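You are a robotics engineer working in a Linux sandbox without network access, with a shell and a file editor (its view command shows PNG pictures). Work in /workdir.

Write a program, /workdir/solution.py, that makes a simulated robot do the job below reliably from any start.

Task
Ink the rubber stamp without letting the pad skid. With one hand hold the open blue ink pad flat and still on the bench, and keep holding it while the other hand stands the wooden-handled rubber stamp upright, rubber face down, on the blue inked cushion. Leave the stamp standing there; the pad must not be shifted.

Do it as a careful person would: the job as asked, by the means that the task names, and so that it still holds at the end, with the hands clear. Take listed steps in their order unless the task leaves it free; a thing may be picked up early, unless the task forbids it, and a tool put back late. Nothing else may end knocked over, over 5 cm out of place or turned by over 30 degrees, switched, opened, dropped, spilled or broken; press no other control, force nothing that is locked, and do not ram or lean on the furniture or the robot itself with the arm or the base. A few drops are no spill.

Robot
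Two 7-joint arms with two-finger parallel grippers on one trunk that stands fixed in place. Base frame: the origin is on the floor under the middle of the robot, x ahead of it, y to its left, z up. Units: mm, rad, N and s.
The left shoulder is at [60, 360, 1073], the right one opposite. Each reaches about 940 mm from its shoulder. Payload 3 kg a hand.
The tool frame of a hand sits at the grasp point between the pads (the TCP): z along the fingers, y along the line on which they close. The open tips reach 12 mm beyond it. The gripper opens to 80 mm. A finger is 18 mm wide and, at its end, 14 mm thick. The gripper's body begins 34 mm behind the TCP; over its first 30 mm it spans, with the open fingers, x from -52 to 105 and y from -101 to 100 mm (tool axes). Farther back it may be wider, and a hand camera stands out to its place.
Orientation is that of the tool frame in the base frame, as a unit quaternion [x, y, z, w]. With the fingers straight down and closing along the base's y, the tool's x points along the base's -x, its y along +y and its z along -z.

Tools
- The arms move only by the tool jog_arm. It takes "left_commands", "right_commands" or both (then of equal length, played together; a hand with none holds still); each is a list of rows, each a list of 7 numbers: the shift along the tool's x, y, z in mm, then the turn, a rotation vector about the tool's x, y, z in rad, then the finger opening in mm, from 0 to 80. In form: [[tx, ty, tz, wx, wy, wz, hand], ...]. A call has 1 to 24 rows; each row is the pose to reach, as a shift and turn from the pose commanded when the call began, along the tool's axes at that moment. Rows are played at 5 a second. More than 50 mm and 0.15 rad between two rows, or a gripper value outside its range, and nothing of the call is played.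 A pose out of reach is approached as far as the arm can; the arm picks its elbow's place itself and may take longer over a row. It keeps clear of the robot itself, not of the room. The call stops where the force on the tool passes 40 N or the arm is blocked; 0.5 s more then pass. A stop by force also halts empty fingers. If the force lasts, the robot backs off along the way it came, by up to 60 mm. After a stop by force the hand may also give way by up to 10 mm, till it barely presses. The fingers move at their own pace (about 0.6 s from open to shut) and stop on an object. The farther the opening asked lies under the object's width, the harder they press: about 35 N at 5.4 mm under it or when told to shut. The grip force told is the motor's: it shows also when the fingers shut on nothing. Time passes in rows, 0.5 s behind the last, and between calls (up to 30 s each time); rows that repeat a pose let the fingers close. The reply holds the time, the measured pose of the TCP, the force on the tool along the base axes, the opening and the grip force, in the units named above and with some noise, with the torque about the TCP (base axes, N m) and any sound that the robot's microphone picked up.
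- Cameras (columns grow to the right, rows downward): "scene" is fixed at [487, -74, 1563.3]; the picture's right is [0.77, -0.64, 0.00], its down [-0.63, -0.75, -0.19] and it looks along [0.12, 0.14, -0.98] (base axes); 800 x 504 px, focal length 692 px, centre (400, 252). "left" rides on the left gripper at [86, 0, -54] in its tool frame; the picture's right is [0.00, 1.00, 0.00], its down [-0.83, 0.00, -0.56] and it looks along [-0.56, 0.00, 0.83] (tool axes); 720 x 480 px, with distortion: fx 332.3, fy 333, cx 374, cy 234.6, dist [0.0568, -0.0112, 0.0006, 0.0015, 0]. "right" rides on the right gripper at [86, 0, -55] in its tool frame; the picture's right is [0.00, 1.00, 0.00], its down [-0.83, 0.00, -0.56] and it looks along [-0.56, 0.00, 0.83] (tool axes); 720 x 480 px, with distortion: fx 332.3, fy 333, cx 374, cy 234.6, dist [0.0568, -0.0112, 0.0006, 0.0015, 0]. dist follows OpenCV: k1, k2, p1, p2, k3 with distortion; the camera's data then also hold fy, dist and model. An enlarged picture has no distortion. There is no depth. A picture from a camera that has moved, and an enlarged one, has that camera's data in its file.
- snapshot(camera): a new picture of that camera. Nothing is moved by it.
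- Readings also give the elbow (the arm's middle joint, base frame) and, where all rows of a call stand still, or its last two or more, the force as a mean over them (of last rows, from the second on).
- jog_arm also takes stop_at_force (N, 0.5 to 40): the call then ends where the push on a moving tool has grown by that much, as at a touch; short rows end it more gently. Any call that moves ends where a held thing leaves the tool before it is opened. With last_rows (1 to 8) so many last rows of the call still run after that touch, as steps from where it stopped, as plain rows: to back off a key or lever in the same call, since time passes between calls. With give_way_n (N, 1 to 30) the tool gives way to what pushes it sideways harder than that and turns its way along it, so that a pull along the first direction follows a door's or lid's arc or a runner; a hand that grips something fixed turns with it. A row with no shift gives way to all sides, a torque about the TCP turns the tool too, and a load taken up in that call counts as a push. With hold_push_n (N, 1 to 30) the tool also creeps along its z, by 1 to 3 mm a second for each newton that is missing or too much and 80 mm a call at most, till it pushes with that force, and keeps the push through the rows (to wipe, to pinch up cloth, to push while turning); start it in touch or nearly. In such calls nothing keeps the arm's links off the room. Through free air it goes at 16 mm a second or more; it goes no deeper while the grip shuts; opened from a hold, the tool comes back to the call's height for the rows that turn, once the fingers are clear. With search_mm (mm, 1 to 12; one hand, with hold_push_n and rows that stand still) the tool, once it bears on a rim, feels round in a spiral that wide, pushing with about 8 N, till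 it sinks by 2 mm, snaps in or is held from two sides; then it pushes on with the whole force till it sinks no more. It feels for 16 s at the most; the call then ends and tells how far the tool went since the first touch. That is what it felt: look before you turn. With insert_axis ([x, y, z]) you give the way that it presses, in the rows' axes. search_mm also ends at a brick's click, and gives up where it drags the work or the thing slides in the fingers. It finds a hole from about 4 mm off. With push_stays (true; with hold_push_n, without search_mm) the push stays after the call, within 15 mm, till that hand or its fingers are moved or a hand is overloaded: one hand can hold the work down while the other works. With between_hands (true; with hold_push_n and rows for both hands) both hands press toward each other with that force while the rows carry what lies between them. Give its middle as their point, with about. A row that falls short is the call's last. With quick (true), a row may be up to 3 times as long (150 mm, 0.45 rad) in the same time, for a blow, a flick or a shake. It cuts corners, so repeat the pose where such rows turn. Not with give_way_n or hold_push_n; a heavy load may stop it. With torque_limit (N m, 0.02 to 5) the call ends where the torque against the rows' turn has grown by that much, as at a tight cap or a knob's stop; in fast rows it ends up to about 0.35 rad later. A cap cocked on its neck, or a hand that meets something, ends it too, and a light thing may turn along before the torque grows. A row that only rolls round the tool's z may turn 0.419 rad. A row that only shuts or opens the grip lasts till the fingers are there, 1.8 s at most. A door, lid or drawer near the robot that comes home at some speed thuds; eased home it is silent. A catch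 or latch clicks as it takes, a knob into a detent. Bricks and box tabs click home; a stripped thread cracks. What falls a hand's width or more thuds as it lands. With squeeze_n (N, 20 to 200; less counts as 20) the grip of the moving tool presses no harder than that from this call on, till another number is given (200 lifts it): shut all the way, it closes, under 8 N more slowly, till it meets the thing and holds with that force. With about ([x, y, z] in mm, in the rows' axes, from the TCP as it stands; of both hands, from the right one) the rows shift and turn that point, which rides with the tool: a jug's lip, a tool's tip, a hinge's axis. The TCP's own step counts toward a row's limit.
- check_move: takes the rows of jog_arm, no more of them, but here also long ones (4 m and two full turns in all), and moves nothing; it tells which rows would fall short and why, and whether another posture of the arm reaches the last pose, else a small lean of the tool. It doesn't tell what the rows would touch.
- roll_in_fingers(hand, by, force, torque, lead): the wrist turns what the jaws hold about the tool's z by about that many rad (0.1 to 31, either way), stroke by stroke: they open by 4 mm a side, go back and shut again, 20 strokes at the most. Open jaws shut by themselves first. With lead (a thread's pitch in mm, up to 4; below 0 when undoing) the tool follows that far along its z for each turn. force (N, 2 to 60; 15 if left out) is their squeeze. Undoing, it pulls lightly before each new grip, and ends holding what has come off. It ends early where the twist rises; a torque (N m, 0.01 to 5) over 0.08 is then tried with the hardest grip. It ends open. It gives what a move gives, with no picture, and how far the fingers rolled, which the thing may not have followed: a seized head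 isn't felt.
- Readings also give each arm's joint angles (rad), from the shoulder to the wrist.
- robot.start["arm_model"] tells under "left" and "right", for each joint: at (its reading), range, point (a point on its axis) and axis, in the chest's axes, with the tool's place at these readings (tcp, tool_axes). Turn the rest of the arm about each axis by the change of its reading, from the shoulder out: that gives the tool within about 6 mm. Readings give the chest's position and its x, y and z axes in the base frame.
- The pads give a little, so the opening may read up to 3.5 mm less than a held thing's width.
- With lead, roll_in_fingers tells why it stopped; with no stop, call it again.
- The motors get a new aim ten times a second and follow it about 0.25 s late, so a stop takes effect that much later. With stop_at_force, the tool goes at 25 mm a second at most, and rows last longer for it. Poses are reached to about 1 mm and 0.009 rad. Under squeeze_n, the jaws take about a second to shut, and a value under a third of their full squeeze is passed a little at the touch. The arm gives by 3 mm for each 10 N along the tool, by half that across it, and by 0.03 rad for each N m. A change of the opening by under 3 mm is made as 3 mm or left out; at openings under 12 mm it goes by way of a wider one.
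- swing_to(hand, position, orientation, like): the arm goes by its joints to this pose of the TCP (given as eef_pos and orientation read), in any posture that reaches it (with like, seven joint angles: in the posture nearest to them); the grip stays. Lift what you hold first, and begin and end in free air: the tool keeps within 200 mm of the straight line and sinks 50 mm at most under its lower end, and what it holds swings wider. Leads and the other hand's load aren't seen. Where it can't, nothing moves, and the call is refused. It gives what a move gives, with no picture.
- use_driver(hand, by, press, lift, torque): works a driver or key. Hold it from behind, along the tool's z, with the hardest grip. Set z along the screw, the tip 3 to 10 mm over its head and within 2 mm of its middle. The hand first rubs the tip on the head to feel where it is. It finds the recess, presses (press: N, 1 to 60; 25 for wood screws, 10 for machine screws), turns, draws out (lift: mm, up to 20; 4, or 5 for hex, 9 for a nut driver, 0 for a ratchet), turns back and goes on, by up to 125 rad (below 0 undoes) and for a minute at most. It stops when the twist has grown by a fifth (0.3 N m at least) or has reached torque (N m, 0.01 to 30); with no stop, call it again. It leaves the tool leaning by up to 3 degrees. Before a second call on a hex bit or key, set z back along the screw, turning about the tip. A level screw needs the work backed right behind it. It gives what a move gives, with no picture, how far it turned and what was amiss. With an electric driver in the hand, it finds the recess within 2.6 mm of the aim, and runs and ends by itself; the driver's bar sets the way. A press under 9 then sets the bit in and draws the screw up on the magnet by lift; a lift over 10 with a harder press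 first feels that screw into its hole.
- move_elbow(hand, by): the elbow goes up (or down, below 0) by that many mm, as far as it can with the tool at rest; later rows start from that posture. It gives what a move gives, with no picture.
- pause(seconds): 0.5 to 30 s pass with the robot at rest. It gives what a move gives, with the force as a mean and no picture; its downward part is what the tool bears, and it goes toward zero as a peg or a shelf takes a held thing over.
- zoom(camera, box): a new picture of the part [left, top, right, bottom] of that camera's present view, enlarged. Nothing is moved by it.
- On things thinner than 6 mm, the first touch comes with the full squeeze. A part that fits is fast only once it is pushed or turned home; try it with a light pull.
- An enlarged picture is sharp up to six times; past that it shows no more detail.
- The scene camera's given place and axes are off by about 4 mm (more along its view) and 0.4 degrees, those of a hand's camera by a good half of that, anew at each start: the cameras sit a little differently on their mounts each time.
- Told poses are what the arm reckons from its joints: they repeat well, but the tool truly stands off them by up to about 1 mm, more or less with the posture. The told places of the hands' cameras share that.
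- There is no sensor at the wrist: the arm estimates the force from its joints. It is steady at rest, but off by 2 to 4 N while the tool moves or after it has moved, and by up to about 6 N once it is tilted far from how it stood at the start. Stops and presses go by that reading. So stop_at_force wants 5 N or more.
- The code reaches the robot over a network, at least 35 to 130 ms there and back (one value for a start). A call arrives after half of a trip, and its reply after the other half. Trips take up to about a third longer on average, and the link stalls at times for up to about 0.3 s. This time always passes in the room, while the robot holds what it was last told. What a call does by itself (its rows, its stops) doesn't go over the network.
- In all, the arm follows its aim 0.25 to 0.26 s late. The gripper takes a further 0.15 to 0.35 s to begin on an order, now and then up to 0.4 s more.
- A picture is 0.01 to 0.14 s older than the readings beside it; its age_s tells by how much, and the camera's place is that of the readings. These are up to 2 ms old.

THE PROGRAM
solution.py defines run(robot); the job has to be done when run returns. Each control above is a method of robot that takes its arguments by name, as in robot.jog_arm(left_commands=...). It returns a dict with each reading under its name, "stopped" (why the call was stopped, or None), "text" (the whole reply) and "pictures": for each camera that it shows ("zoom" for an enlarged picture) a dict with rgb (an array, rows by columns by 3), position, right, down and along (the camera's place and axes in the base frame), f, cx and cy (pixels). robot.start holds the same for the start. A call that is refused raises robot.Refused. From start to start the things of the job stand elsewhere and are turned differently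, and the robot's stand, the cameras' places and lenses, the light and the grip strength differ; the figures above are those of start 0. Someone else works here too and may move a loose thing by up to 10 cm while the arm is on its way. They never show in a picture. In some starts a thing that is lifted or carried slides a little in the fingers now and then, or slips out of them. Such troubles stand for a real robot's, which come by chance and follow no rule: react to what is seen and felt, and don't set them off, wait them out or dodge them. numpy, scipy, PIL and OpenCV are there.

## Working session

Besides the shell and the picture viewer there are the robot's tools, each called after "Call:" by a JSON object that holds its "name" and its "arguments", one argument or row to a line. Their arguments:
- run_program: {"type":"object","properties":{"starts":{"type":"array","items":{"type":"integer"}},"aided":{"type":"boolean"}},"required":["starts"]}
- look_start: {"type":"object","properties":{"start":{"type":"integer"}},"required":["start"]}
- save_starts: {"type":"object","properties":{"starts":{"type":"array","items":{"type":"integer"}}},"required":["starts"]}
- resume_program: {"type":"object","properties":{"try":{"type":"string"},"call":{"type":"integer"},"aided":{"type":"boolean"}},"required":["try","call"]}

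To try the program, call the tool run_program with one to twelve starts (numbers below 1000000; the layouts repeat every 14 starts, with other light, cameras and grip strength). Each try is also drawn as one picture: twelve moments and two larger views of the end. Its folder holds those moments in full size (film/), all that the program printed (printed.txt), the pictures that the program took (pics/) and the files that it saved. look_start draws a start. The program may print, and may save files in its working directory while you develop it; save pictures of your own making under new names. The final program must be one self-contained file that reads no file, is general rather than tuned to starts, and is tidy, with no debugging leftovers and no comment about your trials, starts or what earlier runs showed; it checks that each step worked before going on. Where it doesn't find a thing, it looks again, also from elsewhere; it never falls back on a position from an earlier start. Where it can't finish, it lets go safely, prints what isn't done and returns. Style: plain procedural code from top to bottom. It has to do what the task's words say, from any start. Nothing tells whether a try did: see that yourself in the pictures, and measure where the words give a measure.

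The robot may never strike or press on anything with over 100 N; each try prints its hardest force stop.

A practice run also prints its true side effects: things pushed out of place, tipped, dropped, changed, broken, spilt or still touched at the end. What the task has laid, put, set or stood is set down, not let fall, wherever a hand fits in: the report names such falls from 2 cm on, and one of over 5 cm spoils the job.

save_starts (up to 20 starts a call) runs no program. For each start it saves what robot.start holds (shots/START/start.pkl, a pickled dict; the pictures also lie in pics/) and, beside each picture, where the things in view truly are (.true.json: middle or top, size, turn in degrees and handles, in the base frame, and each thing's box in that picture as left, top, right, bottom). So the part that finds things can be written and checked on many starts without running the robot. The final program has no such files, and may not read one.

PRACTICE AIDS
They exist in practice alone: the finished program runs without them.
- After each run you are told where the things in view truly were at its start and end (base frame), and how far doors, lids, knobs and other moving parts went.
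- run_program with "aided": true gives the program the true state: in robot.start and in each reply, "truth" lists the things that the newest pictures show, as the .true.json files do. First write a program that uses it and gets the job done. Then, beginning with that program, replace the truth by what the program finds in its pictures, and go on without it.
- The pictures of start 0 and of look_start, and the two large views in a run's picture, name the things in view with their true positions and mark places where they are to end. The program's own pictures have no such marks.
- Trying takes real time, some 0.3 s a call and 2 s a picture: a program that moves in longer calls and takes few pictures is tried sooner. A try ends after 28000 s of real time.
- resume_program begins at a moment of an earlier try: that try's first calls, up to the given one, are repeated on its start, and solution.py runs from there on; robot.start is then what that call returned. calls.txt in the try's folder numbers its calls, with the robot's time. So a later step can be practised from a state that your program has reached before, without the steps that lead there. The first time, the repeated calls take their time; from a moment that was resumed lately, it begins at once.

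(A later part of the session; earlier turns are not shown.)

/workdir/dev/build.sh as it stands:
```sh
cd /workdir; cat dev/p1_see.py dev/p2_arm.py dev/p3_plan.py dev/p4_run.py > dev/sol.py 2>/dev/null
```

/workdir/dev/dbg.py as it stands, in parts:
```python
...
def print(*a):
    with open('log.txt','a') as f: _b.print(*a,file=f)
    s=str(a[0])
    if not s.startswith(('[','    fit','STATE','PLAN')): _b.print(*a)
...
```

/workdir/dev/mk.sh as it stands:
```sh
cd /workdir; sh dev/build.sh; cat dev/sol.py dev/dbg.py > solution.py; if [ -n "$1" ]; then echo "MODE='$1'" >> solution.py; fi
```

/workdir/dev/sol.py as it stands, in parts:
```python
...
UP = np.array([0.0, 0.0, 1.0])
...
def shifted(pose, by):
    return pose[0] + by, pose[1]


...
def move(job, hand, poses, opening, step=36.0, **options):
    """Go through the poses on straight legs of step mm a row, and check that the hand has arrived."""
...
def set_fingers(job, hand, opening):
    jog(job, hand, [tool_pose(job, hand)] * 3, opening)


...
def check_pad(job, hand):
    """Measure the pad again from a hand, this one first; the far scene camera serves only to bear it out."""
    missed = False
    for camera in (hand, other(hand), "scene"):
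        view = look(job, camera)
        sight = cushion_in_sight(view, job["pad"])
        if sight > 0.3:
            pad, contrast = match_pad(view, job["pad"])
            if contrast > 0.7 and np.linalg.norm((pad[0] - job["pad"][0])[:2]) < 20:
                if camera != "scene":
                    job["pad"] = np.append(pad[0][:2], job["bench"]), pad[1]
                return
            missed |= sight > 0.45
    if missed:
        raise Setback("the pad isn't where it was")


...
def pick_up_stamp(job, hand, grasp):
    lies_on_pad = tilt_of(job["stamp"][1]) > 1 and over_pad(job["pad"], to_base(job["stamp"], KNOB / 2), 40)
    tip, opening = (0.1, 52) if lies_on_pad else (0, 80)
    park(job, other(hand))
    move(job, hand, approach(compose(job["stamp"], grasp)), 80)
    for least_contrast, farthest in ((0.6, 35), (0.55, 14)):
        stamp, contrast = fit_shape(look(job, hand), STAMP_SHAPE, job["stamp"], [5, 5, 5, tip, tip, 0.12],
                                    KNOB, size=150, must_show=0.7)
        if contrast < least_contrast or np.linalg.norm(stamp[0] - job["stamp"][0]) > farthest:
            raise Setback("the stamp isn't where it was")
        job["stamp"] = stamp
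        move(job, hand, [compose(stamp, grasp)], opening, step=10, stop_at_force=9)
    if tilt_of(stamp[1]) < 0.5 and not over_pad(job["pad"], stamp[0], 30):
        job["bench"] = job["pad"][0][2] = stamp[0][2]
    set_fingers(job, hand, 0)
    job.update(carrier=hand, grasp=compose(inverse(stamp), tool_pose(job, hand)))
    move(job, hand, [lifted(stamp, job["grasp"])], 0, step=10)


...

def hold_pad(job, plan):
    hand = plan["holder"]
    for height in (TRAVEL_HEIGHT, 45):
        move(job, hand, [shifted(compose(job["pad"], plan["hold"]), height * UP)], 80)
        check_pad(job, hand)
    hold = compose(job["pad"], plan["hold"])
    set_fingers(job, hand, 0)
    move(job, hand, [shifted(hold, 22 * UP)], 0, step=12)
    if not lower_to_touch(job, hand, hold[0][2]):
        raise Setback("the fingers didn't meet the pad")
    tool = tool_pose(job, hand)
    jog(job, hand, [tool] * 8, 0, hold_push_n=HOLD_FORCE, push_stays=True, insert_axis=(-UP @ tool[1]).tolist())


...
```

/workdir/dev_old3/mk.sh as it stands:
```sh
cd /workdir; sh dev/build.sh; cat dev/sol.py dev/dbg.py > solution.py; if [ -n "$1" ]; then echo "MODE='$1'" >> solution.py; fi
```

View /workdir/pics/a.png

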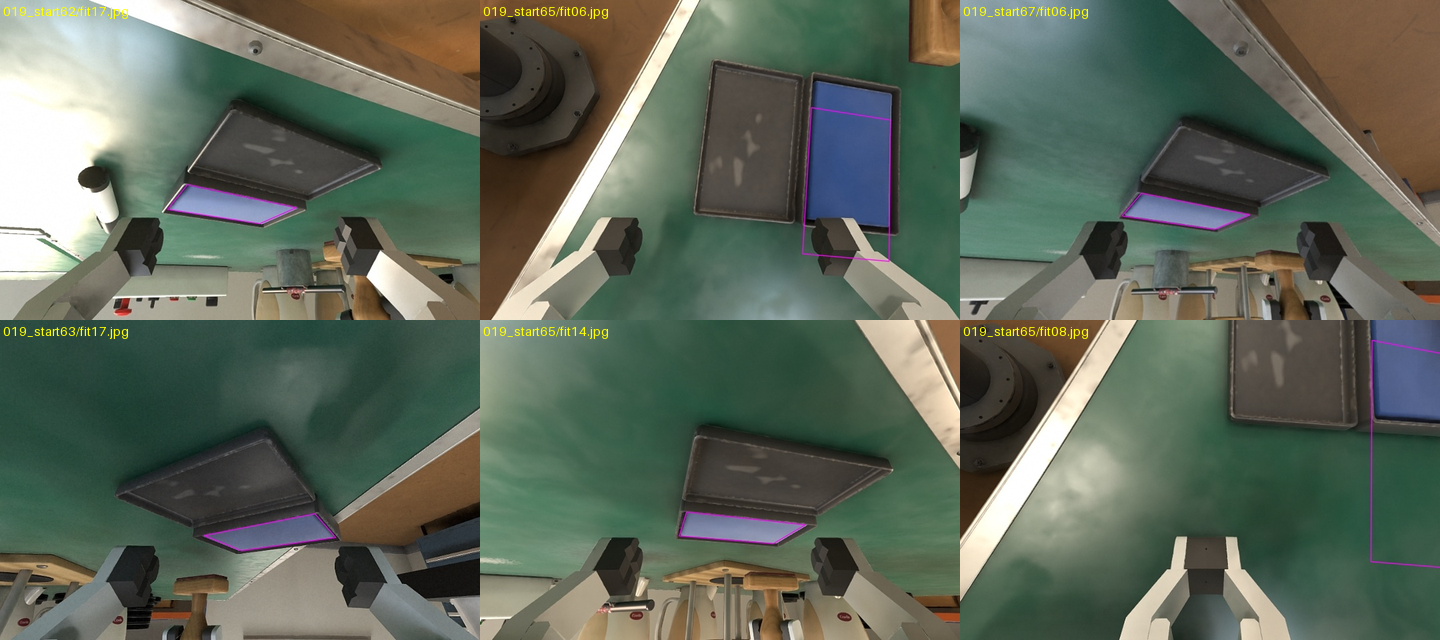

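```bash
cd /workdir; python3 - <<'E'
import re,glob,numpy as np
R=[]
for f in sorted(glob.glob('runs/01*_start*/log.txt')):
    prev=''
    for l in open(f):
        m=re.match(r'\s+fit\d+ (\w+) blue \[(.*?)\] yaw (\S+) tilt \S+ c (\S+) moved \[(.*?)\] sight (\S+) err \[(.*?)\] yaw (\S+)',l)
        if m:
            e=np.array(m[7].split(),float); mv=np.array(m[5].split(),float)
            R.append((f,m[1],float(m[4]),float(m[6]),np.hypot(*e[:2]),np.hypot(*mv[:2]),l.split()[0]))
print(len(R))
for lo,hi in((.3,.38),(.38,.45),(.45,.55),(.55,1.1)):
    g=[r[2] for r in R if lo<=r[3]<hi and r[4]<16]
    print(lo,hi,len(g),np.percentile(g,[0,1,2,5,10,50]).round(2))
print('good but low')
for r in R:
    if r[3]>.45 and r[4]<16 and r[2]<.82: print(r)
print('bad but high')
for r in R:
    if r[3]>.3 and r[4]>=16 and r[2]>.65: print(r)
E
```

```text
1056
0.3 0.38 92 [0.04 0.04 0.05 0.05 0.36 0.89]
0.38 0.45 57 [0.66 0.68 0.7  0.72 0.81 0.93]
0.45 0.55 115 [0.8  0.83 0.85 0.88 0.88 0.93]
0.55 1.1 670 [0.66 0.83 0.85 0.86 0.88 0.94]
good but low
('runs/010_start25/log.txt', 'left', 0.79, 0.69, np.float64(4.518849411078001), np.float64(5.192301994298868), 'fit11')
('runs/012_start28/log.txt', 'right', 0.8, 0.5, np.float64(11.10045044131093), np.float64(13.435028842544403), 'fit08')
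('runs/012_start30/log.txt', 'scene', 0.78, 0.75, np.float64(3.2015621187164243), np.float64(1.5811388300841898), 'fit30')
('runs/016_start53/log.txt', 'scene', 0.8, 0.69, np.float64(3.7589892258425004), np.float64(5.632051136131489), 'fit26')
('runs/017_start48/log.txt', 'left', 0.81, 0.61, np.float64(3.04138126514911), np.float64(2.247220505424423), 'fit14')
('runs/019_start62/log.txt', 'scene', 0.66, 0.89, np.float64(14.356183336806478), np.float64(44.17793566929084), 'fit07')
bad but high
('runs/012_start32/log.txt', 'right', 0.7, 0.51, np.float64(22.029071700822982), np.float64(3.6013886210738213), 'fit27')
('runs/012_start32/log.txt', 'right', 0.71, 0.51, np.float64(20.70193227696391), np.float64(2.6305892875931813), 'fit73')
('runs/012_start32/log.txt', 'right', 0.67, 0.54, np.float64(19.14262259984248), np.float64(2.9154759474226504), 'fit96')
('runs/012_start32/log.txt', 'right', 0.7, 0.51, np.float64(21.94288039433292), np.float64(2.8), 'fit119')
('runs/012_start32/log.txt', 'right', 0.66, 0.52, np.float64(19.39922678871506), np.float64(1.8973665961010275), 'fit142')
('runs/016_start48/log.txt', 'left', 0.68, 0.73, np.float64(17.822738285684387), np.float64(5.020956084253277), 'fit12')
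('runs/019_start63/log.txt', 'left', 0.72, 0.46, np.float64(36.30564694369183), np.float64(29.410542327539627), 'fit11')
('runs/019_start65/log.txt', 'right', 0.74, 0.62, np.float64(32.48707435273297), np.float64(3.4985711369071804), 'fit06')
('runs/019_start67/log.txt', 'right', 0.86, 0.31, np.float64(26.338754716197197), np.float64(12.240914998479484), 'fit06')
```

```bash
cd /workdir; cp -r dev dev_old4; python3 - <<'E'
p='dev/p4_run.py'
s=open(p).read()
old='''            if contrast > 0.7 and np.linalg.norm((pad[0] - job["pad"][0])[:2]) < 20:'''
new='''            if contrast > 0.77 and np.linalg.norm((pad[0] - job["pad"][0])[:2]) < 20:'''
assert old in s; s=s.replace(old,new)
old='''    set_fingers(job, hand, 0)
    move(job, hand, [shifted(hold, 22 * UP)], 0, step=12)
'''
new='''    set_fingers(job, hand, 0)
    check_pad(job, hand)
    move(job, hand, [shifted(hold, 22 * UP)], 0, step=12)
'''
assert old in s; s=s.replace(old,new)
old='''def hold_pad(job, plan):
'''
new='''def hold_pad(job, plan):
    """Come down on the pad, looking at it till the last, and press on it with the shut fingertips."""
'''
assert old in s; s=s.replace(old,new)
open(p,'w').write(s)
E
sh dev/mk.sh; python3 -m pyflakes dev/sol.py 2>&1 | head; awk 'length>120{print FILENAME": "FNR}' dev/sol.py
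```

```text
python3.13: No module named pyflakes
```

Call:
{"name": "run_program", "arguments": {
  "starts": [65,67,74,75,76,77,78,79,80,81,82,83],
  "aided": true
}}

```text
start 65: the program ran to its end; ended at 65 s after 35 calls; force stops 0; side effects: none; picture: runs/020_start65/film.png
truly, at the start (base frame, mm): ink pad middle [729.0, -18.0, 728.0], turned 107.0 degrees; rubber stamp middle [681.0, 209.0, 759.0], turned 120.0 degrees; ink pad top [764.0, -7.0, 734.0], turned 107.0 degrees; marker pen middle [800.0, -260.0, 729.0], turned 0.0 degrees; based vacuum jug middle [683.0, -498.0, 841.0], turned 78.0 degrees
truly, at the end (base frame, mm): ink pad middle [729.0, -18.0, 728.0], turned 107.0 degrees; rubber stamp middle [762.0, 2.0, 773.0], turned 109.0 degrees; ink pad top [764.0, -7.0, 734.0], turned 107.0 degrees; jug base middle [678.0, -522.0, 960.0], turned 78.0 degrees; based vacuum jug middle [683.0, -498.0, 841.0], turned 78.0 degrees; jug lid middle [679.0, -519.0, 729.0], turned to 0.0 degrees (shut 0.0, open 70.0)
truly, parts that move: jug lid turns from 0 (shut) to 70 (open) degrees: 0 at the start, 0 to 0 on the way, 0 at the end
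Done: the stamp stands on the cushion.

start 67: the program ran to its end; ended at 102 s after 63 calls; force stops 0; side effects: none; picture: runs/020_start67/film.png
truly, at the start (base frame, mm): ink pad middle [646.0, -117.0, 728.0], turned 104.0 degrees; rubber stamp middle [739.0, 348.0, 759.0], turned -138.0 degrees; ink pad top [681.0, -108.0, 734.0], turned 104.0 degrees; marker pen middle [750.0, -260.0, 729.0], turned 0.0 degrees; based vacuum jug middle [633.0, -498.0, 841.0], turned 78.0 degrees; jug lid middle [629.0, -519.0, 729.0], turned to 0.0 degrees (shut 0.0, open 70.0)
truly, at the end (base frame, mm): ink pad middle [647.0, -117.0, 728.0], turned 104.0 degrees; rubber stamp middle [682.0, -110.0, 773.0], turned 103.0 degrees; ink pad top [682.0, -109.0, 734.0], turned 104.0 degrees; jug base middle [628.0, -522.0, 960.0], turned 78.0 degrees; based vacuum jug middle [633.0, -498.0, 841.0], turned 78.0 degrees; jug lid middle [629.0, -519.0, 729.0], turned to 0.0 degrees (shut 0.0, open 70.0); socket wrench middle [638.0, -688.0, 756.0], turned -136.0 degrees
truly, parts that move: jug lid turns from 0 (shut) to 70 (open) degrees: 0 at the start, 0 to 0 on the way, 0 at the end
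Setback: the stamp didn't meet the cushion
Done: the stamp stands on the cushion.

start 74: the program ran to its end; ended at 75 s after 36 calls; force stops 0; side effects: none; picture: runs/020_start74/film.png
truly, at the start (base frame, mm): ink pad middle [710.0, -72.0, 728.0], turned -23.0 degrees; rubber stamp middle [647.0, 147.0, 759.0], turned 170.0 degrees; ink pad top [696.0, -105.0, 734.0], turned -23.0 degrees; based vacuum jug middle [633.0, -498.0, 841.0], turned 78.0 degrees; marker pen middle [750.0, -260.0, 729.0], turned 0.0 degrees; jug lid middle [629.0, -519.0, 729.0], turned to 0.0 degrees (shut 0.0, open 70.0)
truly, at the end (base frame, mm): ink pad middle [711.0, -72.0, 728.0], turned -23.0 degrees; rubber stamp middle [694.0, -105.0, 773.0], turned 157.0 degrees; ink pad top [696.0, -105.0, 734.0], turned -23.0 degrees; jug base middle [628.0, -522.0, 960.0], turned 78.0 degrees; based vacuum jug middle [633.0, -498.0, 841.0], turned 78.0 degrees; jug lid middle [629.0, -519.0, 729.0], turned to 0.0 degrees (shut 0.0, open 70.0); socket wrench middle [638.0, -688.0, 756.0], turned -136.0 degrees
truly, parts that move: jug lid turns from 0 (shut) to 70 (open) degrees: 0 at the start, 0 to 0 on the way, 0 at the end
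Done: the stamp stands on the cushion.

start 75: the program ran to its end; ended at 69 s after 35 calls; force stops 0; side effects: none; picture: runs/020_start75/film.png
truly, at the start (base frame, mm): ink pad middle [770.0, -71.0, 728.0], turned 114.0 degrees; rubber stamp middle [760.0, 218.0, 759.0], turned 158.0 degrees; ink pad top [803.0, -57.0, 734.0], turned 114.0 degrees; marker pen middle [800.0, -310.0, 729.0], turned 0.0 degrees; based vacuum jug middle [683.0, -548.0, 841.0], turned 78.0 degrees
truly, at the end (base frame, mm): ink pad middle [771.0, -71.0, 728.0], turned 114.0 degrees; rubber stamp middle [802.0, -47.0, 773.0], turned 114.0 degrees; ink pad top [804.0, -56.0, 734.0], turned 114.0 degrees; jug base middle [678.0, -572.0, 960.0], turned 78.0 degrees; based vacuum jug middle [683.0, -548.0, 841.0], turned 78.0 degrees; jug lid middle [679.0, -569.0, 729.0], turned to 0.0 degrees (shut 0.0, open 70.0)
truly, parts that move: jug lid turns from 0 (shut) to 70 (open) degrees: 0 at the start, 0 to 0 on the way, 0 at the end
Done: the stamp stands on the cushion.

start 76: the program ran to its end; ended at 65 s after 35 calls; force stops 0; side effects: none; picture: runs/020_start76/film.png
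truly, at the start (base frame, mm): ink pad middle [680.0, -55.0, 728.0], turned 85.0 degrees; rubber stamp middle [832.0, 172.0, 759.0], turned 108.0 degrees; ink pad top [716.0, -58.0, 734.0], turned 85.0 degrees; jug base middle [678.0, -472.0, 960.0], turned 78.0 degrees; marker pen middle [800.0, -210.0, 729.0], turned 0.0 degrees; based vacuum jug middle [683.0, -448.0, 841.0], turned 78.0 degrees; jug lid middle [679.0, -469.0, 729.0], turned to 0.0 degrees (shut 0.0, open 70.0)
truly, at the end (base frame, mm): ink pad middle [681.0, -55.0, 728.0], turned 85.0 degrees; rubber stamp middle [717.0, -47.0, 773.0], turned 84.0 degrees; ink pad top [717.0, -58.0, 734.0], turned 85.0 degrees; jug base middle [678.0, -472.0, 960.0], turned 78.0 degrees; based vacuum jug middle [683.0, -448.0, 841.0], turned 78.0 degrees; jug lid middle [679.0, -469.0, 729.0], turned to 0.0 degrees (shut 0.0, open 70.0); socket wrench middle [688.0, -638.0, 756.0], turned -136.0 degrees
truly, parts that move: jug lid turns from 0 (shut) to 70 (open) degrees: 0 at the start, 0 to 0 on the way, 0 at the end
Done: the stamp stands on the cushion.

start 77: the program ran to its end; ended at 74 s after 37 calls; force stops 0; side effects: none; picture: runs/020_start77/film.png
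truly, at the start (base frame, mm): ink pad middle [735.0, 54.0, 728.0], turned -137.0 degrees; rubber stamp middle [665.0, 294.0, 759.0], turned -148.0 degrees; ink pad top [710.0, 80.0, 734.0], turned -137.0 degrees; marker pen middle [800.0, -260.0, 729.0], turned 0.0 degrees; based vacuum jug middle [683.0, -498.0, 841.0], turned 78.0 degrees; jug lid middle [679.0, -519.0, 729.0], turned to 0.0 degrees (shut 0.0, open 70.0)
truly, at the end (base frame, mm): ink pad middle [736.0, 54.0, 728.0], turned -137.0 degrees; rubber stamp middle [712.0, 79.0, 773.0], turned -138.0 degrees; ink pad top [712.0, 81.0, 734.0], turned -137.0 degrees; jug base middle [678.0, -522.0, 960.0], turned 78.0 degrees; based vacuum jug middle [683.0, -498.0, 841.0], turned 78.0 degrees; jug lid middle [679.0, -519.0, 729.0], turned to 0.0 degrees (shut 0.0, open 70.0)
truly, parts that move: jug lid turns from 0 (shut) to 70 (open) degrees: 0 at the start, 0 to 0 on the way, 0 at the end
Done: the stamp stands on the cushion.

start 78: the program ran to its end; ended at 77 s after 41 calls; force stops 0; side effects: none; picture: runs/020_start78/film.png
truly, at the start (base frame, mm): ink pad middle [837.0, -14.0, 728.0], turned 21.0 degrees; rubber stamp middle [748.0, 164.0, 759.0], turned 130.0 degrees; ink pad top [850.0, -48.0, 734.0], turned 21.0 degrees; based vacuum jug middle [733.0, -498.0, 841.0], turned 78.0 degrees; marker pen middle [850.0, -260.0, 729.0], turned 0.0 degrees; jug lid middle [729.0, -519.0, 729.0], turned to 0.0 degrees (shut 0.0, open 70.0)
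truly, at the end (base frame, mm): ink pad middle [839.0, -15.0, 728.0], turned 21.0 degrees; rubber stamp middle [845.0, -46.0, 773.0], turned -162.0 degrees; ink pad top [852.0, -48.0, 734.0], turned 21.0 degrees; jug base middle [728.0, -522.0, 960.0], turned 78.0 degrees; based vacuum jug middle [733.0, -498.0, 841.0], turned 78.0 degrees; jug lid middle [729.0, -519.0, 729.0], turned to 0.0 degrees (shut 0.0, open 70.0)
truly, parts that move: jug lid turns from 0 (shut) to 70 (open) degrees: 0 at the start, 0 to 0 on the way, 0 at the end
Done: the stamp stands on the cushion.

start 79: the program ran to its end; ended at 73 s after 38 calls; force stops 0; side effects: none; picture: runs/020_start79/film.png
truly, at the start (base frame, mm): ink pad middle [729.0, -18.0, 728.0], turned 107.0 degrees; rubber stamp middle [681.0, 209.0, 759.0], turned 120.0 degrees; ink pad top [764.0, -7.0, 734.0], turned 107.0 degrees; marker pen middle [800.0, -260.0, 729.0], turned 0.0 degrees; based vacuum jug middle [683.0, -498.0, 841.0], turned 78.0 degrees
truly, at the end (base frame, mm): ink pad middle [729.0, -18.0, 728.0], turned 107.0 degrees; rubber stamp middle [764.0, -8.0, 773.0], turned 107.0 degrees; ink pad top [763.0, -7.0, 734.0], turned 107.0 degrees; jug base middle [678.0, -522.0, 960.0], turned 78.0 degrees; based vacuum jug middle [683.0, -498.0, 841.0], turned 78.0 degrees; jug lid middle [679.0, -519.0, 729.0], turned to 0.0 degrees (shut 0.0, open 70.0)
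truly, parts that move: jug lid turns from 0 (shut) to 70 (open) degrees: 0 at the start, 0 to 0 on the way, 0 at the end
Done: the stamp stands on the cushion.

start 80: the program ran to its end; ended at 80 s after 35 calls; force stops 0; side effects: none; picture: runs/020_start80/film.png
truly, at the start (base frame, mm): ink pad middle [731.0, 178.0, 728.0], turned -93.0 degrees; rubber stamp middle [596.0, 242.0, 759.0], turned -70.0 degrees; ink pad top [695.0, 180.0, 734.0], turned -93.0 degrees; marker pen middle [750.0, -210.0, 729.0], turned 0.0 degrees; socket wrench middle [950.0, 110.0, 756.0], turned -10.0 degrees
truly, at the end (base frame, mm): ink pad middle [732.0, 178.0, 728.0], turned -93.0 degrees; rubber stamp middle [697.0, 180.0, 773.0], turned -93.0 degrees; ink pad top [696.0, 180.0, 734.0], turned -93.0 degrees; jug base middle [628.0, -472.0, 960.0], turned 78.0 degrees; based vacuum jug middle [633.0, -448.0, 841.0], turned 78.0 degrees; jug lid middle [629.0, -469.0, 729.0], turned to 0.0 degrees (shut 0.0, open 70.0); socket wrench middle [638.0, -638.0, 756.0], turned -136.0 degrees
truly, parts that move: jug lid turns from 0 (shut) to 70 (open) degrees: 0 at the start, 0 to 0 on the way, 0 at the end
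Done: the stamp stands on the cushion.

start 81: the program ran to its end; ended at 67 s after 36 calls; force stops 0; side effects: none; picture: runs/020_start81/film.png
truly, at the start (base frame, mm): ink pad middle [646.0, -117.0, 728.0], turned 104.0 degrees; rubber stamp middle [739.0, 348.0, 759.0], turned -138.0 degrees; ink pad top [681.0, -109.0, 734.0], turned 104.0 degrees; marker pen middle [750.0, -260.0, 729.0], turned 0.0 degrees; based vacuum jug middle [633.0, -498.0, 841.0], turned 78.0 degrees; jug lid middle [629.0, -519.0, 729.0], turned to 0.0 degrees (shut 0.0, open 70.0); baseless vacuum jug middle [942.0, 592.0, 841.0], turned 30.0 degrees
truly, at the end (base frame, mm): ink pad middle [647.0, -117.0, 728.0], turned 104.0 degrees; rubber stamp middle [684.0, -108.0, 773.0], turned 103.0 degrees; ink pad top [682.0, -108.0, 734.0], turned 104.0 degrees; jug base middle [628.0, -522.0, 960.0], turned 78.0 degrees; based vacuum jug middle [633.0, -498.0, 841.0], turned 78.0 degrees; jug lid middle [629.0, -519.0, 729.0], turned to 0.0 degrees (shut 0.0, open 70.0); socket wrench middle [638.0, -688.0, 756.0], turned -136.0 degrees
truly, parts that move: jug lid turns from 0 (shut) to 70 (open) degrees: 0 at the start, 0 to 0 on the way, 0 at the end
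Done: the stamp stands on the cushion.

start 82: the program ran to its end; ended at 78 s after 37 calls; force stops 0; side effects: none; picture: runs/020_start82/film.png
truly, at the start (base frame, mm): ink pad middle [792.0, -76.0, 728.0], turned 86.0 degrees; rubber stamp middle [619.0, 197.0, 759.0], turned 3.0 degrees; ink pad top [828.0, -78.0, 734.0], turned 86.0 degrees; based vacuum jug middle [633.0, -498.0, 841.0], turned 78.0 degrees; marker pen middle [750.0, -260.0, 729.0], turned 0.0 degrees; jug lid middle [629.0, -519.0, 729.0], turned to 0.0 degrees (shut 0.0, open 70.0)
truly, at the end (base frame, mm): ink pad middle [793.0, -77.0, 728.0], turned 86.0 degrees; rubber stamp middle [831.0, -79.0, 773.0], turned 85.0 degrees; ink pad top [829.0, -79.0, 734.0], turned 86.0 degrees; jug base middle [628.0, -522.0, 960.0], turned 78.0 degrees; based vacuum jug middle [633.0, -498.0, 841.0], turned 78.0 degrees; jug lid middle [629.0, -519.0, 729.0], turned to 0.0 degrees (shut 0.0, open 70.0); socket wrench middle [638.0, -688.0, 756.0], turned -136.0 degrees
truly, parts that move: jug lid turns from 0 (shut) to 70 (open) degrees: 0 at the start, 0 to 0 on the way, 0 at the end
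Done: the stamp stands on the cushion.

start 83: the program ran to its end; ended at 98 s after 54 calls; force stops 0; side effects: none; picture: runs/020_start83/film.png
truly, at the start (base frame, mm): ink pad middle [714.0, -38.0, 728.0], turned 34.0 degrees; rubber stamp middle [725.0, 104.0, 759.0], turned 11.0 degrees; ink pad top [735.0, -68.0, 734.0], turned 34.0 degrees; based vacuum jug middle [733.0, -498.0, 841.0], turned 78.0 degrees; marker pen middle [850.0, -260.0, 729.0], turned 0.0 degrees; jug lid middle [729.0, -519.0, 729.0], turned to 0.0 degrees (shut 0.0, open 70.0)
truly, at the end (base frame, mm): ink pad middle [768.0, -103.0, 728.0], turned 34.0 degrees; rubber stamp middle [788.0, -135.0, 773.0], turned 34.0 degrees; ink pad top [788.0, -133.0, 734.0], turned 34.0 degrees; jug base middle [728.0, -522.0, 960.0], turned 78.0 degrees; based vacuum jug middle [733.0, -498.0, 841.0], turned 78.0 degrees; jug lid middle [729.0, -519.0, 729.0], turned to 0.0 degrees (shut 0.0, open 70.0)
truly, parts that move: jug lid turns from 0 (shut) to 70 (open) degrees: 0 at the start, 0 to 0 on the way, 0 at the end
Setback: the pad isn't where it was
Done: the stamp stands on the cushion.
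```

```bash
cd /workdir; cut -c1-250 runs/020_start67/log.txt; echo; cut -c1-200 runs/020_start83/log.txt | grep -E "blue|STATE|PLAN|Setback|hold_push"; echo;  cut -c1-200 runs/020_start78/log.txt | sed -n 14,50p
```

```text
    fit01  blue [ 680.9 -101.4  714.9] yaw 104 tilt 0.0 c 0.93 moved [0.2 0.5 1.4] sight 0.94 err [-0.1  6.6 -5.1] yaw 0.1
    fit02  blue [ 681.8 -106.5  717.5] yaw 104 tilt 0.0 c 0.94 moved [-0.7  0.   0.9] sight 0.76 err [ 0.8  1.5 -2.5] yaw -0.2
[1] check: left hand would fall short: row 21 (row 21: the arm would meet the other arm; short by 10.0 mm and 0.0 rad; no clear posture reaches the last pose from here; it does with the tool turned by [-0.367, -0.367, 0.087] rad about the base axes)
[2] check: every row is in reach
STATE pad [ 681. -101.  716.] 104 stamp [735. 358. 716.] tilt 0 carrier None
PLAN left cost 61 pick [-17.  10.   0.] set [-136.   10.    0.] hold [44. 24.  0.] [-35.  90.  18.] goal [10.  0. 14.] aside [  0. 120.   0.] bench 716.2
[3] 12.3 r n10 [430.0 -450.1 1049.4] F[-1.3 1.8 -0.3] w80.0 g0.2 q[0.0 -0.5 -0.2 2.6 -0.1 1.0 -0.1]    
[4] 14.8 l n9 [726.3 361.0 839.0] F[0.2 1.1 -0.2] w80.0 g0.1 q[-0.1 0.6 0.1 1.9 0.0 0.5 -0.3]    
    fit03 left wood [739.5 348.7 719.7] yaw 44 tilt 0.0 c 0.95 moved [ 5.  -9.5  3.5] err [ 0.5  0.7 -0.3] yaw 2 true tilt 0
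[6] 18.1 l n7 [738.7 348.4 781.2] F[0.0 1.1 0.3] w80.0 g0.0 q[-0.0 0.8 0.1 1.8 0.0 0.4 -0.3] {'stop_at_force': 9}   
    fit04 left wood [742.8 347.5 716.7] yaw 42 tilt 0.0 c 0.75 moved [ 3.3 -1.3 -2.9] err [ 3.8 -0.5 -3.3] yaw 0 true tilt 0
[8] 19.2 l n1 [742.5 347.8 777.6] F[0.2 0.4 0.9] w80.0 g0.1 q[-0.0 0.8 0.1 1.8 0.0 0.4 -0.3] {'stop_at_force': 9}   
[9] 20.9 l n3 [742.3 347.8 777.5] F[-0.2 0.9 1.0] w29.8 g41.4 q[-0.0 0.8 0.1 1.8 0.0 0.4 -0.3]    
[10] 22.3 l n4 [742.4 347.7 810.1] F[0.9 0.8 -0.2] w29.8 g42.8 q[-0.0 0.7 0.1 1.8 0.0 0.5 -0.3]    
[11] 26.4 l n18 [678.8 29.6 810.1] F[0.3 1.5 -0.4] w29.5 g41.9 q[0.0 0.9 0.6 1.5 -0.4 0.9 -1.7]    
[12] 29.2 r n11 [602.2 -157.8 860.2] F[-1.9 0.4 0.4] w80.0 g0.1 q[0.2 0.4 0.2 2.3 0.8 0.1 -1.1]    
    fit05 right blue [ 681.5 -105.1  718.7] yaw 104 tilt 0.0 c 0.96 moved [ 0.6 -3.8  1.9] sight 0.59 err [ 0.5  2.9 -1.3] yaw -0.4
[14] 30.7 r n3 [602.5 -160.7 779.8] F[-0.8 -0.5 1.4] w80.0 g0.0 q[0.0 0.6 0.4 2.2 1.0 -0.1 -1.4]    
    fit06 right blue [ 685.2 -104.2  718. ] yaw 104 tilt 0.0 c 0.88 moved [3.7 0.9 1.3] sight 0.31 err [ 4.2  3.8 -2. ] yaw -0.4
[16] 32.7 r n3 [602.4 -160.9 779.8] F[-0.8 -0.5 0.8] w0.0 g31.9 q[0.0 0.6 0.4 2.2 0.9 -0.1 -1.4]    
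    fit07 left blue [ 680.8 -105.4  719.3] yaw 104 tilt 0.0 c 0.95 moved [-4.4 -1.2  2.5] sight 0.48 err [-0.2  2.6 -0.7] yaw 0.4
[19] 34.0 r n2 [605.4 -158.9 756.1] F[-0.7 -0.6 1.4] w0.0 g32.5 q[0.0 0.7 0.4 2.2 0.9 -0.1 -1.4]    
[20] 36.4 r n14 [606.0 -158.8 738.9] F[-0.4 -0.4 -0.1] w0.0 g32.5 q[0.0 0.8 0.5 2.1 0.9 -0.2 -1.4] {'stop_at_force': 5} stopped in row 9 (right hand): the force on the tool changed by as much as   
[21] 38.5 r n8 [606.0 -158.8 738.7] F[-0.2 -0.3 7.7] w0.0 g33.1 q[-0.0 0.8 0.5 2.1 0.9 -0.2 -1.4] {'hold_push_n': 8, 'push_stays': True}   
    fit08 left wood [679.6  29.6 750.6] yaw -76 tilt 0.3 c 0.84 moved [1.2 0.8 0.9] err [-0.5 -0.3 -2.4] yaw -0 true tilt 0
    fit09 left blue [ 679.8 -108.4  717.6] yaw 104 tilt 0.0 c 0.96 moved [-0.9 -3.   0.8] sight 0.46 err [-1.2 -0.4 -2.4] yaw -0.4
[24] 42.1 l n10 [676.6 -99.0 809.7] F[-0.3 1.3 -0.1] w29.5 g42.5 q[0.2 1.2 0.7 1.0 -0.6 1.1 -1.6]   | other F[0.1, 0.2, 7.5] press 8 
    fit10 left wood [677.5 -97.9 750.5] yaw -78 tilt 1.2 c 0.93 moved [0.5 0.8 0.7] err [-0.  -0.3 -1.6] yaw -2 true tilt 0
    fit11 left blue [ 680.7 -110.2  716.2] yaw 103 tilt 0.0 c 0.83 moved [ 0.9 -1.8 -0.5] sight 0.59 err [-0.3 -2.2 -3.8] yaw -0.5
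[27] 44.5 l n2 [677.4 -102.1 809.4] F[0.3 0.7 0.0] w29.5 g41.6 q[0.2 1.3 0.8 1.0 -0.7 1.2 -1.5]   | other F[-0.4, -0.4, 8.1] press 8 
[28] 47.1 l n14 [677.5 -101.8 797.7] F[0.4 -0.1 -0.5] w29.5 g41.6 q[0.1 1.5 1.3 0.9 -1.2 1.3 -1.4] {'stop_at_force': 5}  | other F[-0.1, -0.5, 7.7] press 8 
[29] 49.9 l n11 [679.1 28.9 820.9] F[0.1 1.0 0.8] w29.5 g41.8 q[-0.4 1.4 1.3 1.4 -1.2 1.3 -1.4]   | other F[-0.4, -1.3, 7.4] press 8 
[30] 51.6 r n6 [605.8 -159.7 858.8] F[0.9 -1.1 -1.7] w0.0 g32.4 q[0.3 0.4 0.2 2.3 0.8 0.1 -1.1]    
[31] 54.4 r n11 [429.9 -449.3 1050.3] F[0.3 2.1 -0.8] w80.0 g0.0 q[0.1 -0.5 -0.3 2.6 -0.2 1.0 -0.1]    
Setback: the stamp didn't meet the cushion
    fit12 scene blue [ 680.9 -101.3  717. ] yaw 105 tilt 0.0 c 0.93 moved [-0.9  2.7  0.3] sight 0.54 err [-0.1  7.7 -3. ] yaw 0.9
    fit13 left blue [ 679.  -110.6  716.7] yaw 104 tilt 0.0 c 0.96 moved [-0.1 -0.5 -0.1] sight 0.52 err [-2.  -1.6 -3.3] yaw -0.3
    fit14 right blue [ 681.5 -106.6  718.2] yaw 104 tilt 0.0 c 0.93 moved [-1.4 -1.2  1.5] sight 0.61 err [ 0.5  2.4 -1.8] yaw -0.2
[35] check: every row is in reach
STATE pad [ 681. -101.  717.] 105 stamp [680.  30. 761.] tilt 1 carrier left
PLAN left cost 34 pick [-138.   11.    0.] set [-135.   10.    0.] hold [30. 24. -0.] [-34.  91.  18.] goal [ 0.  0. 14.] aside [  0. 120.   0.] bench 716.7
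[36] 60.6 l n1 [681.9 19.3 810.3] F[1.0 1.1 -0.5] w29.5 g42.0 q[-0.3 1.4 1.3 1.4 -1.2 1.3 -1.4]    
[37] 63.5 r n11 [602.0 -156.8 861.0] F[-0.4 -1.4 -0.7] w80.0 g0.1 q[0.3 0.4 0.1 2.3 0.5 0.0 -0.6]    
    fit15 right blue [ 681.9 -106.2  718.1] yaw 104 tilt 0.0 c 0.96 moved [ 1.  -5.   1.4] sight 0.59 err [ 0.9  2.8 -1.9] yaw 0.1
[39] 65.2 r n3 [602.6 -161.1 780.2] F[-1.0 1.2 0.9] w80.0 g0.1 q[0.1 0.6 0.3 2.3 0.5 -0.2 -0.7]    
    fit16 right blue [ 687.9 -104.1  717.7] yaw 103 tilt 0.0 c 0.86 moved [6.  2.2 1. ] sight 0.31 err [ 6.9  4.9 -2.3] yaw -1.1
[41] 67.4 r n3 [602.3 -160.7 779.9] F[-1.0 1.4 -0.7] w0.0 g29.4 q[0.2 0.6 0.3 2.3 0.5 -0.2 -0.7]    
    fit17 left blue [ 681.2 -105.3  720.1] yaw 104 tilt 0.0 c 0.94 moved [-6.7 -1.3  3.4] sight 0.51 err [0.2 3.7 0.1] yaw 0.1
[44] 69.1 r n3 [606.9 -157.5 756.4] F[0.0 -0.5 0.7] w0.0 g29.6 q[0.2 0.7 0.3 2.2 0.5 -0.2 -0.7]    
[45] 71.5 r n14 [607.3 -157.4 738.8] F[-1.7 -0.8 1.8] w0.0 g28.9 q[0.2 0.7 0.3 2.2 0.5 -0.2 -0.7] {'stop_at_force': 5} stopped in row 9 (right hand): the force on the tool changed by as much as   
[46] 73.7 r n8 [607.4 -157.3 738.7] F[-3.0 -1.2 8.1] w0.0 g28.8 q[0.2 0.7 0.3 2.2 0.5 -0.2 -0.7] {'hold_push_n': 8, 'push_stays': True}   
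    fit18 left wood [681.9  20.1 751.9] yaw -76 tilt 2.0 c 0.90 moved [-0.4 -0.2  0.6] err [-0.1  0.1 -1.1] yaw -1 true tilt 0
    fit19 left blue [ 680.2 -108.4  717.6] yaw 104 tilt 0.0 c 0.96 moved [-0.9 -3.1  0.9] sight 0.48 err [-0.8  0.6 -2.4] yaw -0.0
[49] 76.8 l n10 [680.0 -108.8 808.3] F[0.3 0.5 1.2] w29.5 g40.8 q[0.1 1.5 1.2 0.9 -1.1 1.3 -1.5]   | other F[-2.3, -0.7, 7.4] press 8 
    fit20 left wood [ 680.1 -107.7  749.6] yaw -77 tilt 2.8 c 0.96 moved [-0.5  0.  -0.1] err [-0.3  0.4 -1.5] yaw -1 true tilt 0
    fit21 left blue [ 681.2 -110.3  717. ] yaw 104 tilt 0.0 c 0.85 moved [ 1.  -1.9  0.3] sight 0.61 err [-0.8 -2.3 -3. ] yaw -0.4
[52] 78.5 l n2 [680.7 -111.8 808.6] F[0.9 1.0 -0.8] w29.5 g41.9 q[0.1 1.5 1.2 0.9 -1.1 1.3 -1.5]   | other F[-2.6, -0.8, 8.1] press 8 
[53] 81.1 l n14 [680.9 -112.1 791.4] F[0.2 0.5 -0.1] w29.5 g42.0 q[0.1 1.5 1.2 0.8 -1.1 1.3 -1.5] {'stop_at_force': 5} stopped in row 10 (left hand): the force on the tool changed by as much as  | other F[-2.0, -0.7, 7.6] press 8 
[54] 82.6 l n3 [680.8 -112.1 791.4] F[0.1 0.6 -0.1] w55.4 g0.0 q[0.1 1.5 1.2 0.8 -1.1 1.3 -1.5]   | other F[-2.3, -1.1, 7.8] press 8 
[55] 85.9 l n13 [686.2 24.5 903.1] F[0.9 0.9 0.9] w55.4 g0.0 q[-0.3 1.3 1.3 1.4 -1.1 1.4 -1.5]   | other F[-0.8, 0.1, 8.0] press 8 
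[56] 90.8 l n22 [429.5 449.3 1049.3] F[0.7 0.4 -0.1] w79.4 g0.1 q[-2.2 1.0 2.1 2.6 -0.8 1.3 0.4]   | other F[-0.4, -1.1, 7.8] press 8 
[57] 95.5 l n0 [429.9 449.6 1049.9] F[0.9 0.9 0.0] w79.4 g0.0 q[-0.2 -0.5 0.0 2.6 0.0 1.0 -0.2] {'hand': 'left'}  | other F[0.4, 0.2, 8.3] press 8 
[58] 97.3 r n6 [607.2 -158.5 861.0] F[-0.2 1.2 -0.5] w0.0 g29.1 q[0.4 0.4 0.1 2.3 0.5 0.0 -0.6]    
[59] 100.0 r n11 [431.4 -450.6 1049.3] F[-0.2 -0.2 -0.1] w79.7 g0.0 q[0.2 -0.5 -0.4 2.6 -0.2 1.0 -0.1]    
[60] 101.5 r n0 [429.9 -450.2 1050.3] F[0.4 -0.4 2.2] w79.7 g0.0 q[-0.2 -0.5 0.0 2.6 -0.0 1.0 -0.2] {'hand': 'right'}   
    fit22 scene blue [ 681.3 -101.6  714.8] yaw 104 tilt 0.0 c 0.83 moved [ 0.1  8.7 -2. ] sight 0.64 err [-0.7  7.4 -5.2] yaw 0.4
    fit23 scene wood [ 679.6 -104.   728.8] yaw -76 tilt 0.0 c 0.91 moved [-1.7 -2.4  0. ] err [-2.4  6.  -5.2] yaw 1 true tilt 0
Done: the stamp stands on the cushion.

    fit01  blue [739.  -68.9 716.9] yaw 34 tilt 0.0 c 0.94 moved [-0.9  0.   2.9] sight 0.95 err [ 4.  -0.9 -3.1] yaw 0.1
    fit02  blue [735.  -69.6 718.5] yaw 34 tilt 0.0 c 0.94 moved [-1.1 -1.   2.2] sight 0.80 err [ 0.  -1.6 -1.5] yaw 0.2
STATE pad [739. -69. 718.] 34 stamp [729. 101. 718.] tilt 0 carrier None
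PLAN right cost 52 pick [53. 20. -0.] set [79. 20. -0.] hold [-56.  24.   0.] [33. 91. 18.] goal [ 0.  0. 14.] aside [104. -60.   0.] bench 717.7
    fit05 left blue [735.  -72.6 717. ] yaw 34 tilt 0.0 c 0.97 moved [-3.9 -3.6 -2.5] sight 0.59 err [ 0.  -4.6 -3. ] yaw 0.4
    fit06 right blue [730.  -66.9 726.2] yaw 36 tilt 0.0 c -0.00 moved [-5.   5.7  6.6] sight 0.42 err [-47.   53.1   6.2] yaw 2.0
    fit07 scene blue [735.  -72.6 719.5] yaw 34 tilt 0.0 c 0.00 moved [0. 0. 0.] sight 0.95 err [-52.   60.4  -0.5] yaw 0.4
Setback: the pad isn't where it was
    fit08 scene blue [ 787.2 -130.5  721. ] yaw 34 tilt 0.0 c 0.87 moved [ 2.1 -3.8  1.5] sight 0.44 err [0.2 2.5 1. ] yaw 0.3
    fit09 left blue [ 792.7 -135.8  721.6] yaw 35 tilt 0.0 c 0.80 moved [-9.1 -2.5  2.1] sight 0.31 err [ 5.7 -2.8  1.6] yaw 0.7
    fit10 right blue [ 789.3 -133.3  718.6] yaw 34 tilt 0.0 c 0.96 moved [ 0.3  1.2 -0.9] sight 0.58 err [ 2.3 -0.3 -1.4] yaw 0.0
STATE pad [ 793. -136.  720.] 35 stamp [ 843. -130.  753.] tilt 0 carrier right
PLAN right cost 98 pick [79. 20. -0.] set [80. 20. -0.] hold [-55.  24.   0.] [33. 91. 18.] goal [ 0.  0. 14.] aside [ -60. -104.    0.] bench 719.5
    fit11 left blue [ 787.  -136.6  717.2] yaw 34 tilt 0.0 c 0.96 moved [-5.7 -0.9 -2.3] sight 0.59 err [-0.  -3.6 -2.8] yaw 0.2
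    fit12 scene blue [ 789.7 -133.8  720.5] yaw 34 tilt 0.0 c 0.94 moved [2.7 2.8 1. ] sight 0.93 err [ 2.7 -0.8  0.5] yaw -0.3
    fit13 scene blue [ 789.6 -133.7  720.9] yaw 34 tilt 0.0 c 0.94 moved [2.7 3.  1.4] sight 0.93 err [ 2.6 -0.7  0.9] yaw -0.2
[36] 72.2 l n8 [763.9 -43.3 738.6] F[-0.3 -0.3 8.3] w0.0 g31.2 q[0.3 1.2 0.4 1.2 -0.2 0.4 -0.5] {'hold_push_n': 8, 'push_stays': True}   
    fit15 scene blue [ 790.8 -134.5  720.9] yaw 34 tilt 0.0 c 0.94 moved [3.9 2.1 1.4] sight 0.93 err [ 2.8 -1.5  0.9] yaw -0.4
    fit17 right blue [ 790.6 -135.2  719.3] yaw 34 tilt 0.0 c 0.84 moved [ 3.6  1.4 -0.2] sight 0.57 err [ 2.6 -2.2 -0.7] yaw 0.4
    fit18 scene blue [ 791.1 -134.1  719.8] yaw 34 tilt 0.0 c 0.86 moved [0.5 1.1 0.3] sight 0.61 err [ 3.1 -1.1 -0.2] yaw -0.3

[11] 34.8 l n17 [816.2 37.1 859.0] F[0.8 -0.3 1.2] w79.9 g0.0 q[0.2 1.0 0.2 1.2 0.1 0.6 -0.7]    
    fit04 left blue [852.1 -48.5 716.8] yaw 22 tilt 0.0 c 0.96 moved [3.2 0.2 1.3] sight 0.60 err [ 2.1 -0.5 -3.2] yaw 0.7
[13] 36.7 l n3 [817.3 35.2 778.4] F[-0.2 0.6 1.1] w79.9 g0.0 q[0.2 1.2 0.2 1.1 0.1 0.5 -0.7]    
    fit05 left blue [855.8 -54.3 715.8] yaw 22 tilt 0.0 c 0.92 moved [ 3.7 -5.8  0.4] sight 0.32 err [ 5.8 -6.3 -4.2] yaw 0.7
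[15] 39.8 l n3 [817.1 33.6 777.8] F[0.6 0.5 2.0] w0.0 g26.9 q[0.2 1.2 0.2 1.1 0.1 0.5 -0.7]    
    fit06 scene blue [849.1 -48.6 715.3] yaw 21 tilt 0.0 c 0.94 moved [-6.8  5.7 -0.1] sight 0.98 err [-0.9 -0.6 -4.7] yaw -0.1
[19] 41.4 l n2 [820.8 29.3 755.4] F[-0.1 2.7 2.6] w0.0 g26.7 q[0.3 1.3 0.2 1.0 0.1 0.5 -0.7]    
[20] 43.9 l n14 [820.9 30.0 738.6] F[0.7 0.0 1.4] w0.0 g26.7 q[0.3 1.3 0.2 1.0 0.1 0.5 -0.7] {'stop_at_force': 5} stopped in row 10 (left hand): the force on the tool changed by as much as   
[21] 45.3 l n14 [821.8 29.7 738.7] F[-1.2 1.0 2.1] w0.0 g27.1 q[0.3 1.3 0.2 1.0 0.1 0.5 -0.7] {'stop_at_force': 5} stopped in row 4 (left hand): the force on the tool changed by as much as w  
[22] 47.5 l n8 [822.2 29.9 738.5] F[-1.6 1.0 8.2] w0.0 g26.2 q[0.3 1.3 0.2 1.0 0.1 0.5 -0.7] {'hold_push_n': 8, 'push_stays': True}   
    fit07 right wood [ 783.9 -160.9  744.9] yaw -157 tilt 1.6 c 0.87 moved [ 3.4 -5.1 -4.8] err [ 0.9 -8.7 -2.2] yaw 5 true tilt 4
    fit08 scene blue [851.2 -49.2 716. ] yaw 21 tilt 0.0 c 0.94 moved [-4.7  5.1  0.6] sight 0.98 err [-0.8 -0.2 -4. ] yaw -0.4
[27] 50.9 r n9 [843.2 -54.8 812.6] F[-2.2 0.9 -1.9] w29.9 g34.1 q[-0.2 1.6 1.1 0.9 -0.5 0.8 -1.3]   | other F[0.5, -0.1, 7.7] press 8 
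    fit09 right wood [845.7 -59.7 749.4] yaw -156 tilt 1.1 c 0.76 moved [-1.9 -1.3  0.7] err [  0.7 -11.4  -1.6] yaw 6 true tilt 4
    fit10 right blue [854.  -52.6 716.7] yaw 21 tilt 0.0 c 0.97 moved [-1.8  1.7  1.2] sight 0.44 err [ 2.  -3.6 -3.3] yaw 0.2
[30] 52.6 r n2 [841.6 -51.1 811.4] F[-0.7 -0.1 -0.2] w29.9 g34.1 q[-0.2 1.6 1.1 0.9 -0.5 0.8 -1.2]   | other F[0.7, -0.3, 7.5] press 8 
[31] 54.8 r n14 [840.9 -51.0 797.9] F[-2.9 1.1 0.9] w29.9 g34.1 q[-0.2 1.6 1.1 0.8 -0.4 0.8 -1.3] {'stop_at_force': 5} stopped in row 8 (right hand): the force on the tool changed by as much as  | oth
[32] 56.2 r n14 [841.4 -51.4 797.7] F[-2.0 1.4 2.2] w29.9 g33.9 q[-0.2 1.6 1.1 0.8 -0.4 0.8 -1.3] {'stop_at_force': 5} stopped in row 4 (right hand): the force on the tool changed by as much as  | oth
[33] 57.8 r n3 [841.3 -51.3 797.8] F[-1.6 1.4 1.7] w56.0 g0.1 q[-0.2 1.6 1.1 0.8 -0.4 0.8 -1.3]   | other F[0.1, 0.4, 8.0] press 8 
[34] 60.7 r n12 [775.0 -186.6 888.4] F[-2.7 1.0 -0.9] w56.0 g0.2 q[-0.7 1.2 1.1 1.6 -0.4 0.7 -1.2]   | other F[0.0, 1.0, 7.9] press 8 
[35] 65.3 r n19 [431.3 -451.0 1050.8] F[-2.3 0.4 -0.8] w79.9 g0.1 q[-2.5 0.7 2.3 2.6 -0.6 1.2 0.2]   | other F[0.1, 0.7, 7.9] press 8 
[36] 70.3 r n0 [430.3 -450.1 1050.0] F[-1.7 -0.7 -0.4] w79.9 g0.1 q[-0.2 -0.5 0.0 2.6 -0.0 1.0 -0.2] {'hand': 'right'}  | other F[0.3, 0.7, 8.0] press 8 
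[37] 72.2 l n6 [821.8 29.9 858.2] F[-0.3 -0.7 0.2] w0.0 g26.1 q[0.2 1.0 0.2 1.2 0.1 0.6 -0.7]    
[38] 76.2 l n17 [432.1 450.2 1051.4] F[0.3 2.9 1.2] w79.9 g0.1 q[-0.1 -0.5 -0.1 2.6 -0.1 1.0 -0.2]    
    fit11 scene blue [851.2 -49.1 715.3] yaw 21 tilt 0.0 c 0.85 moved [-2.8  3.5 -0.1] sight 0.71 err [-0.8 -1.1 -4.7] yaw -0.2
    fit12 scene wood [843.4 -46.9 729.3] yaw -162 tilt 0.0 c 0.94 moved [1.6 5.7 0. ] err [-1.6 -0.9 -4.7] yaw -0 true tilt 0
Done: the stamp stands on the cushion.
```

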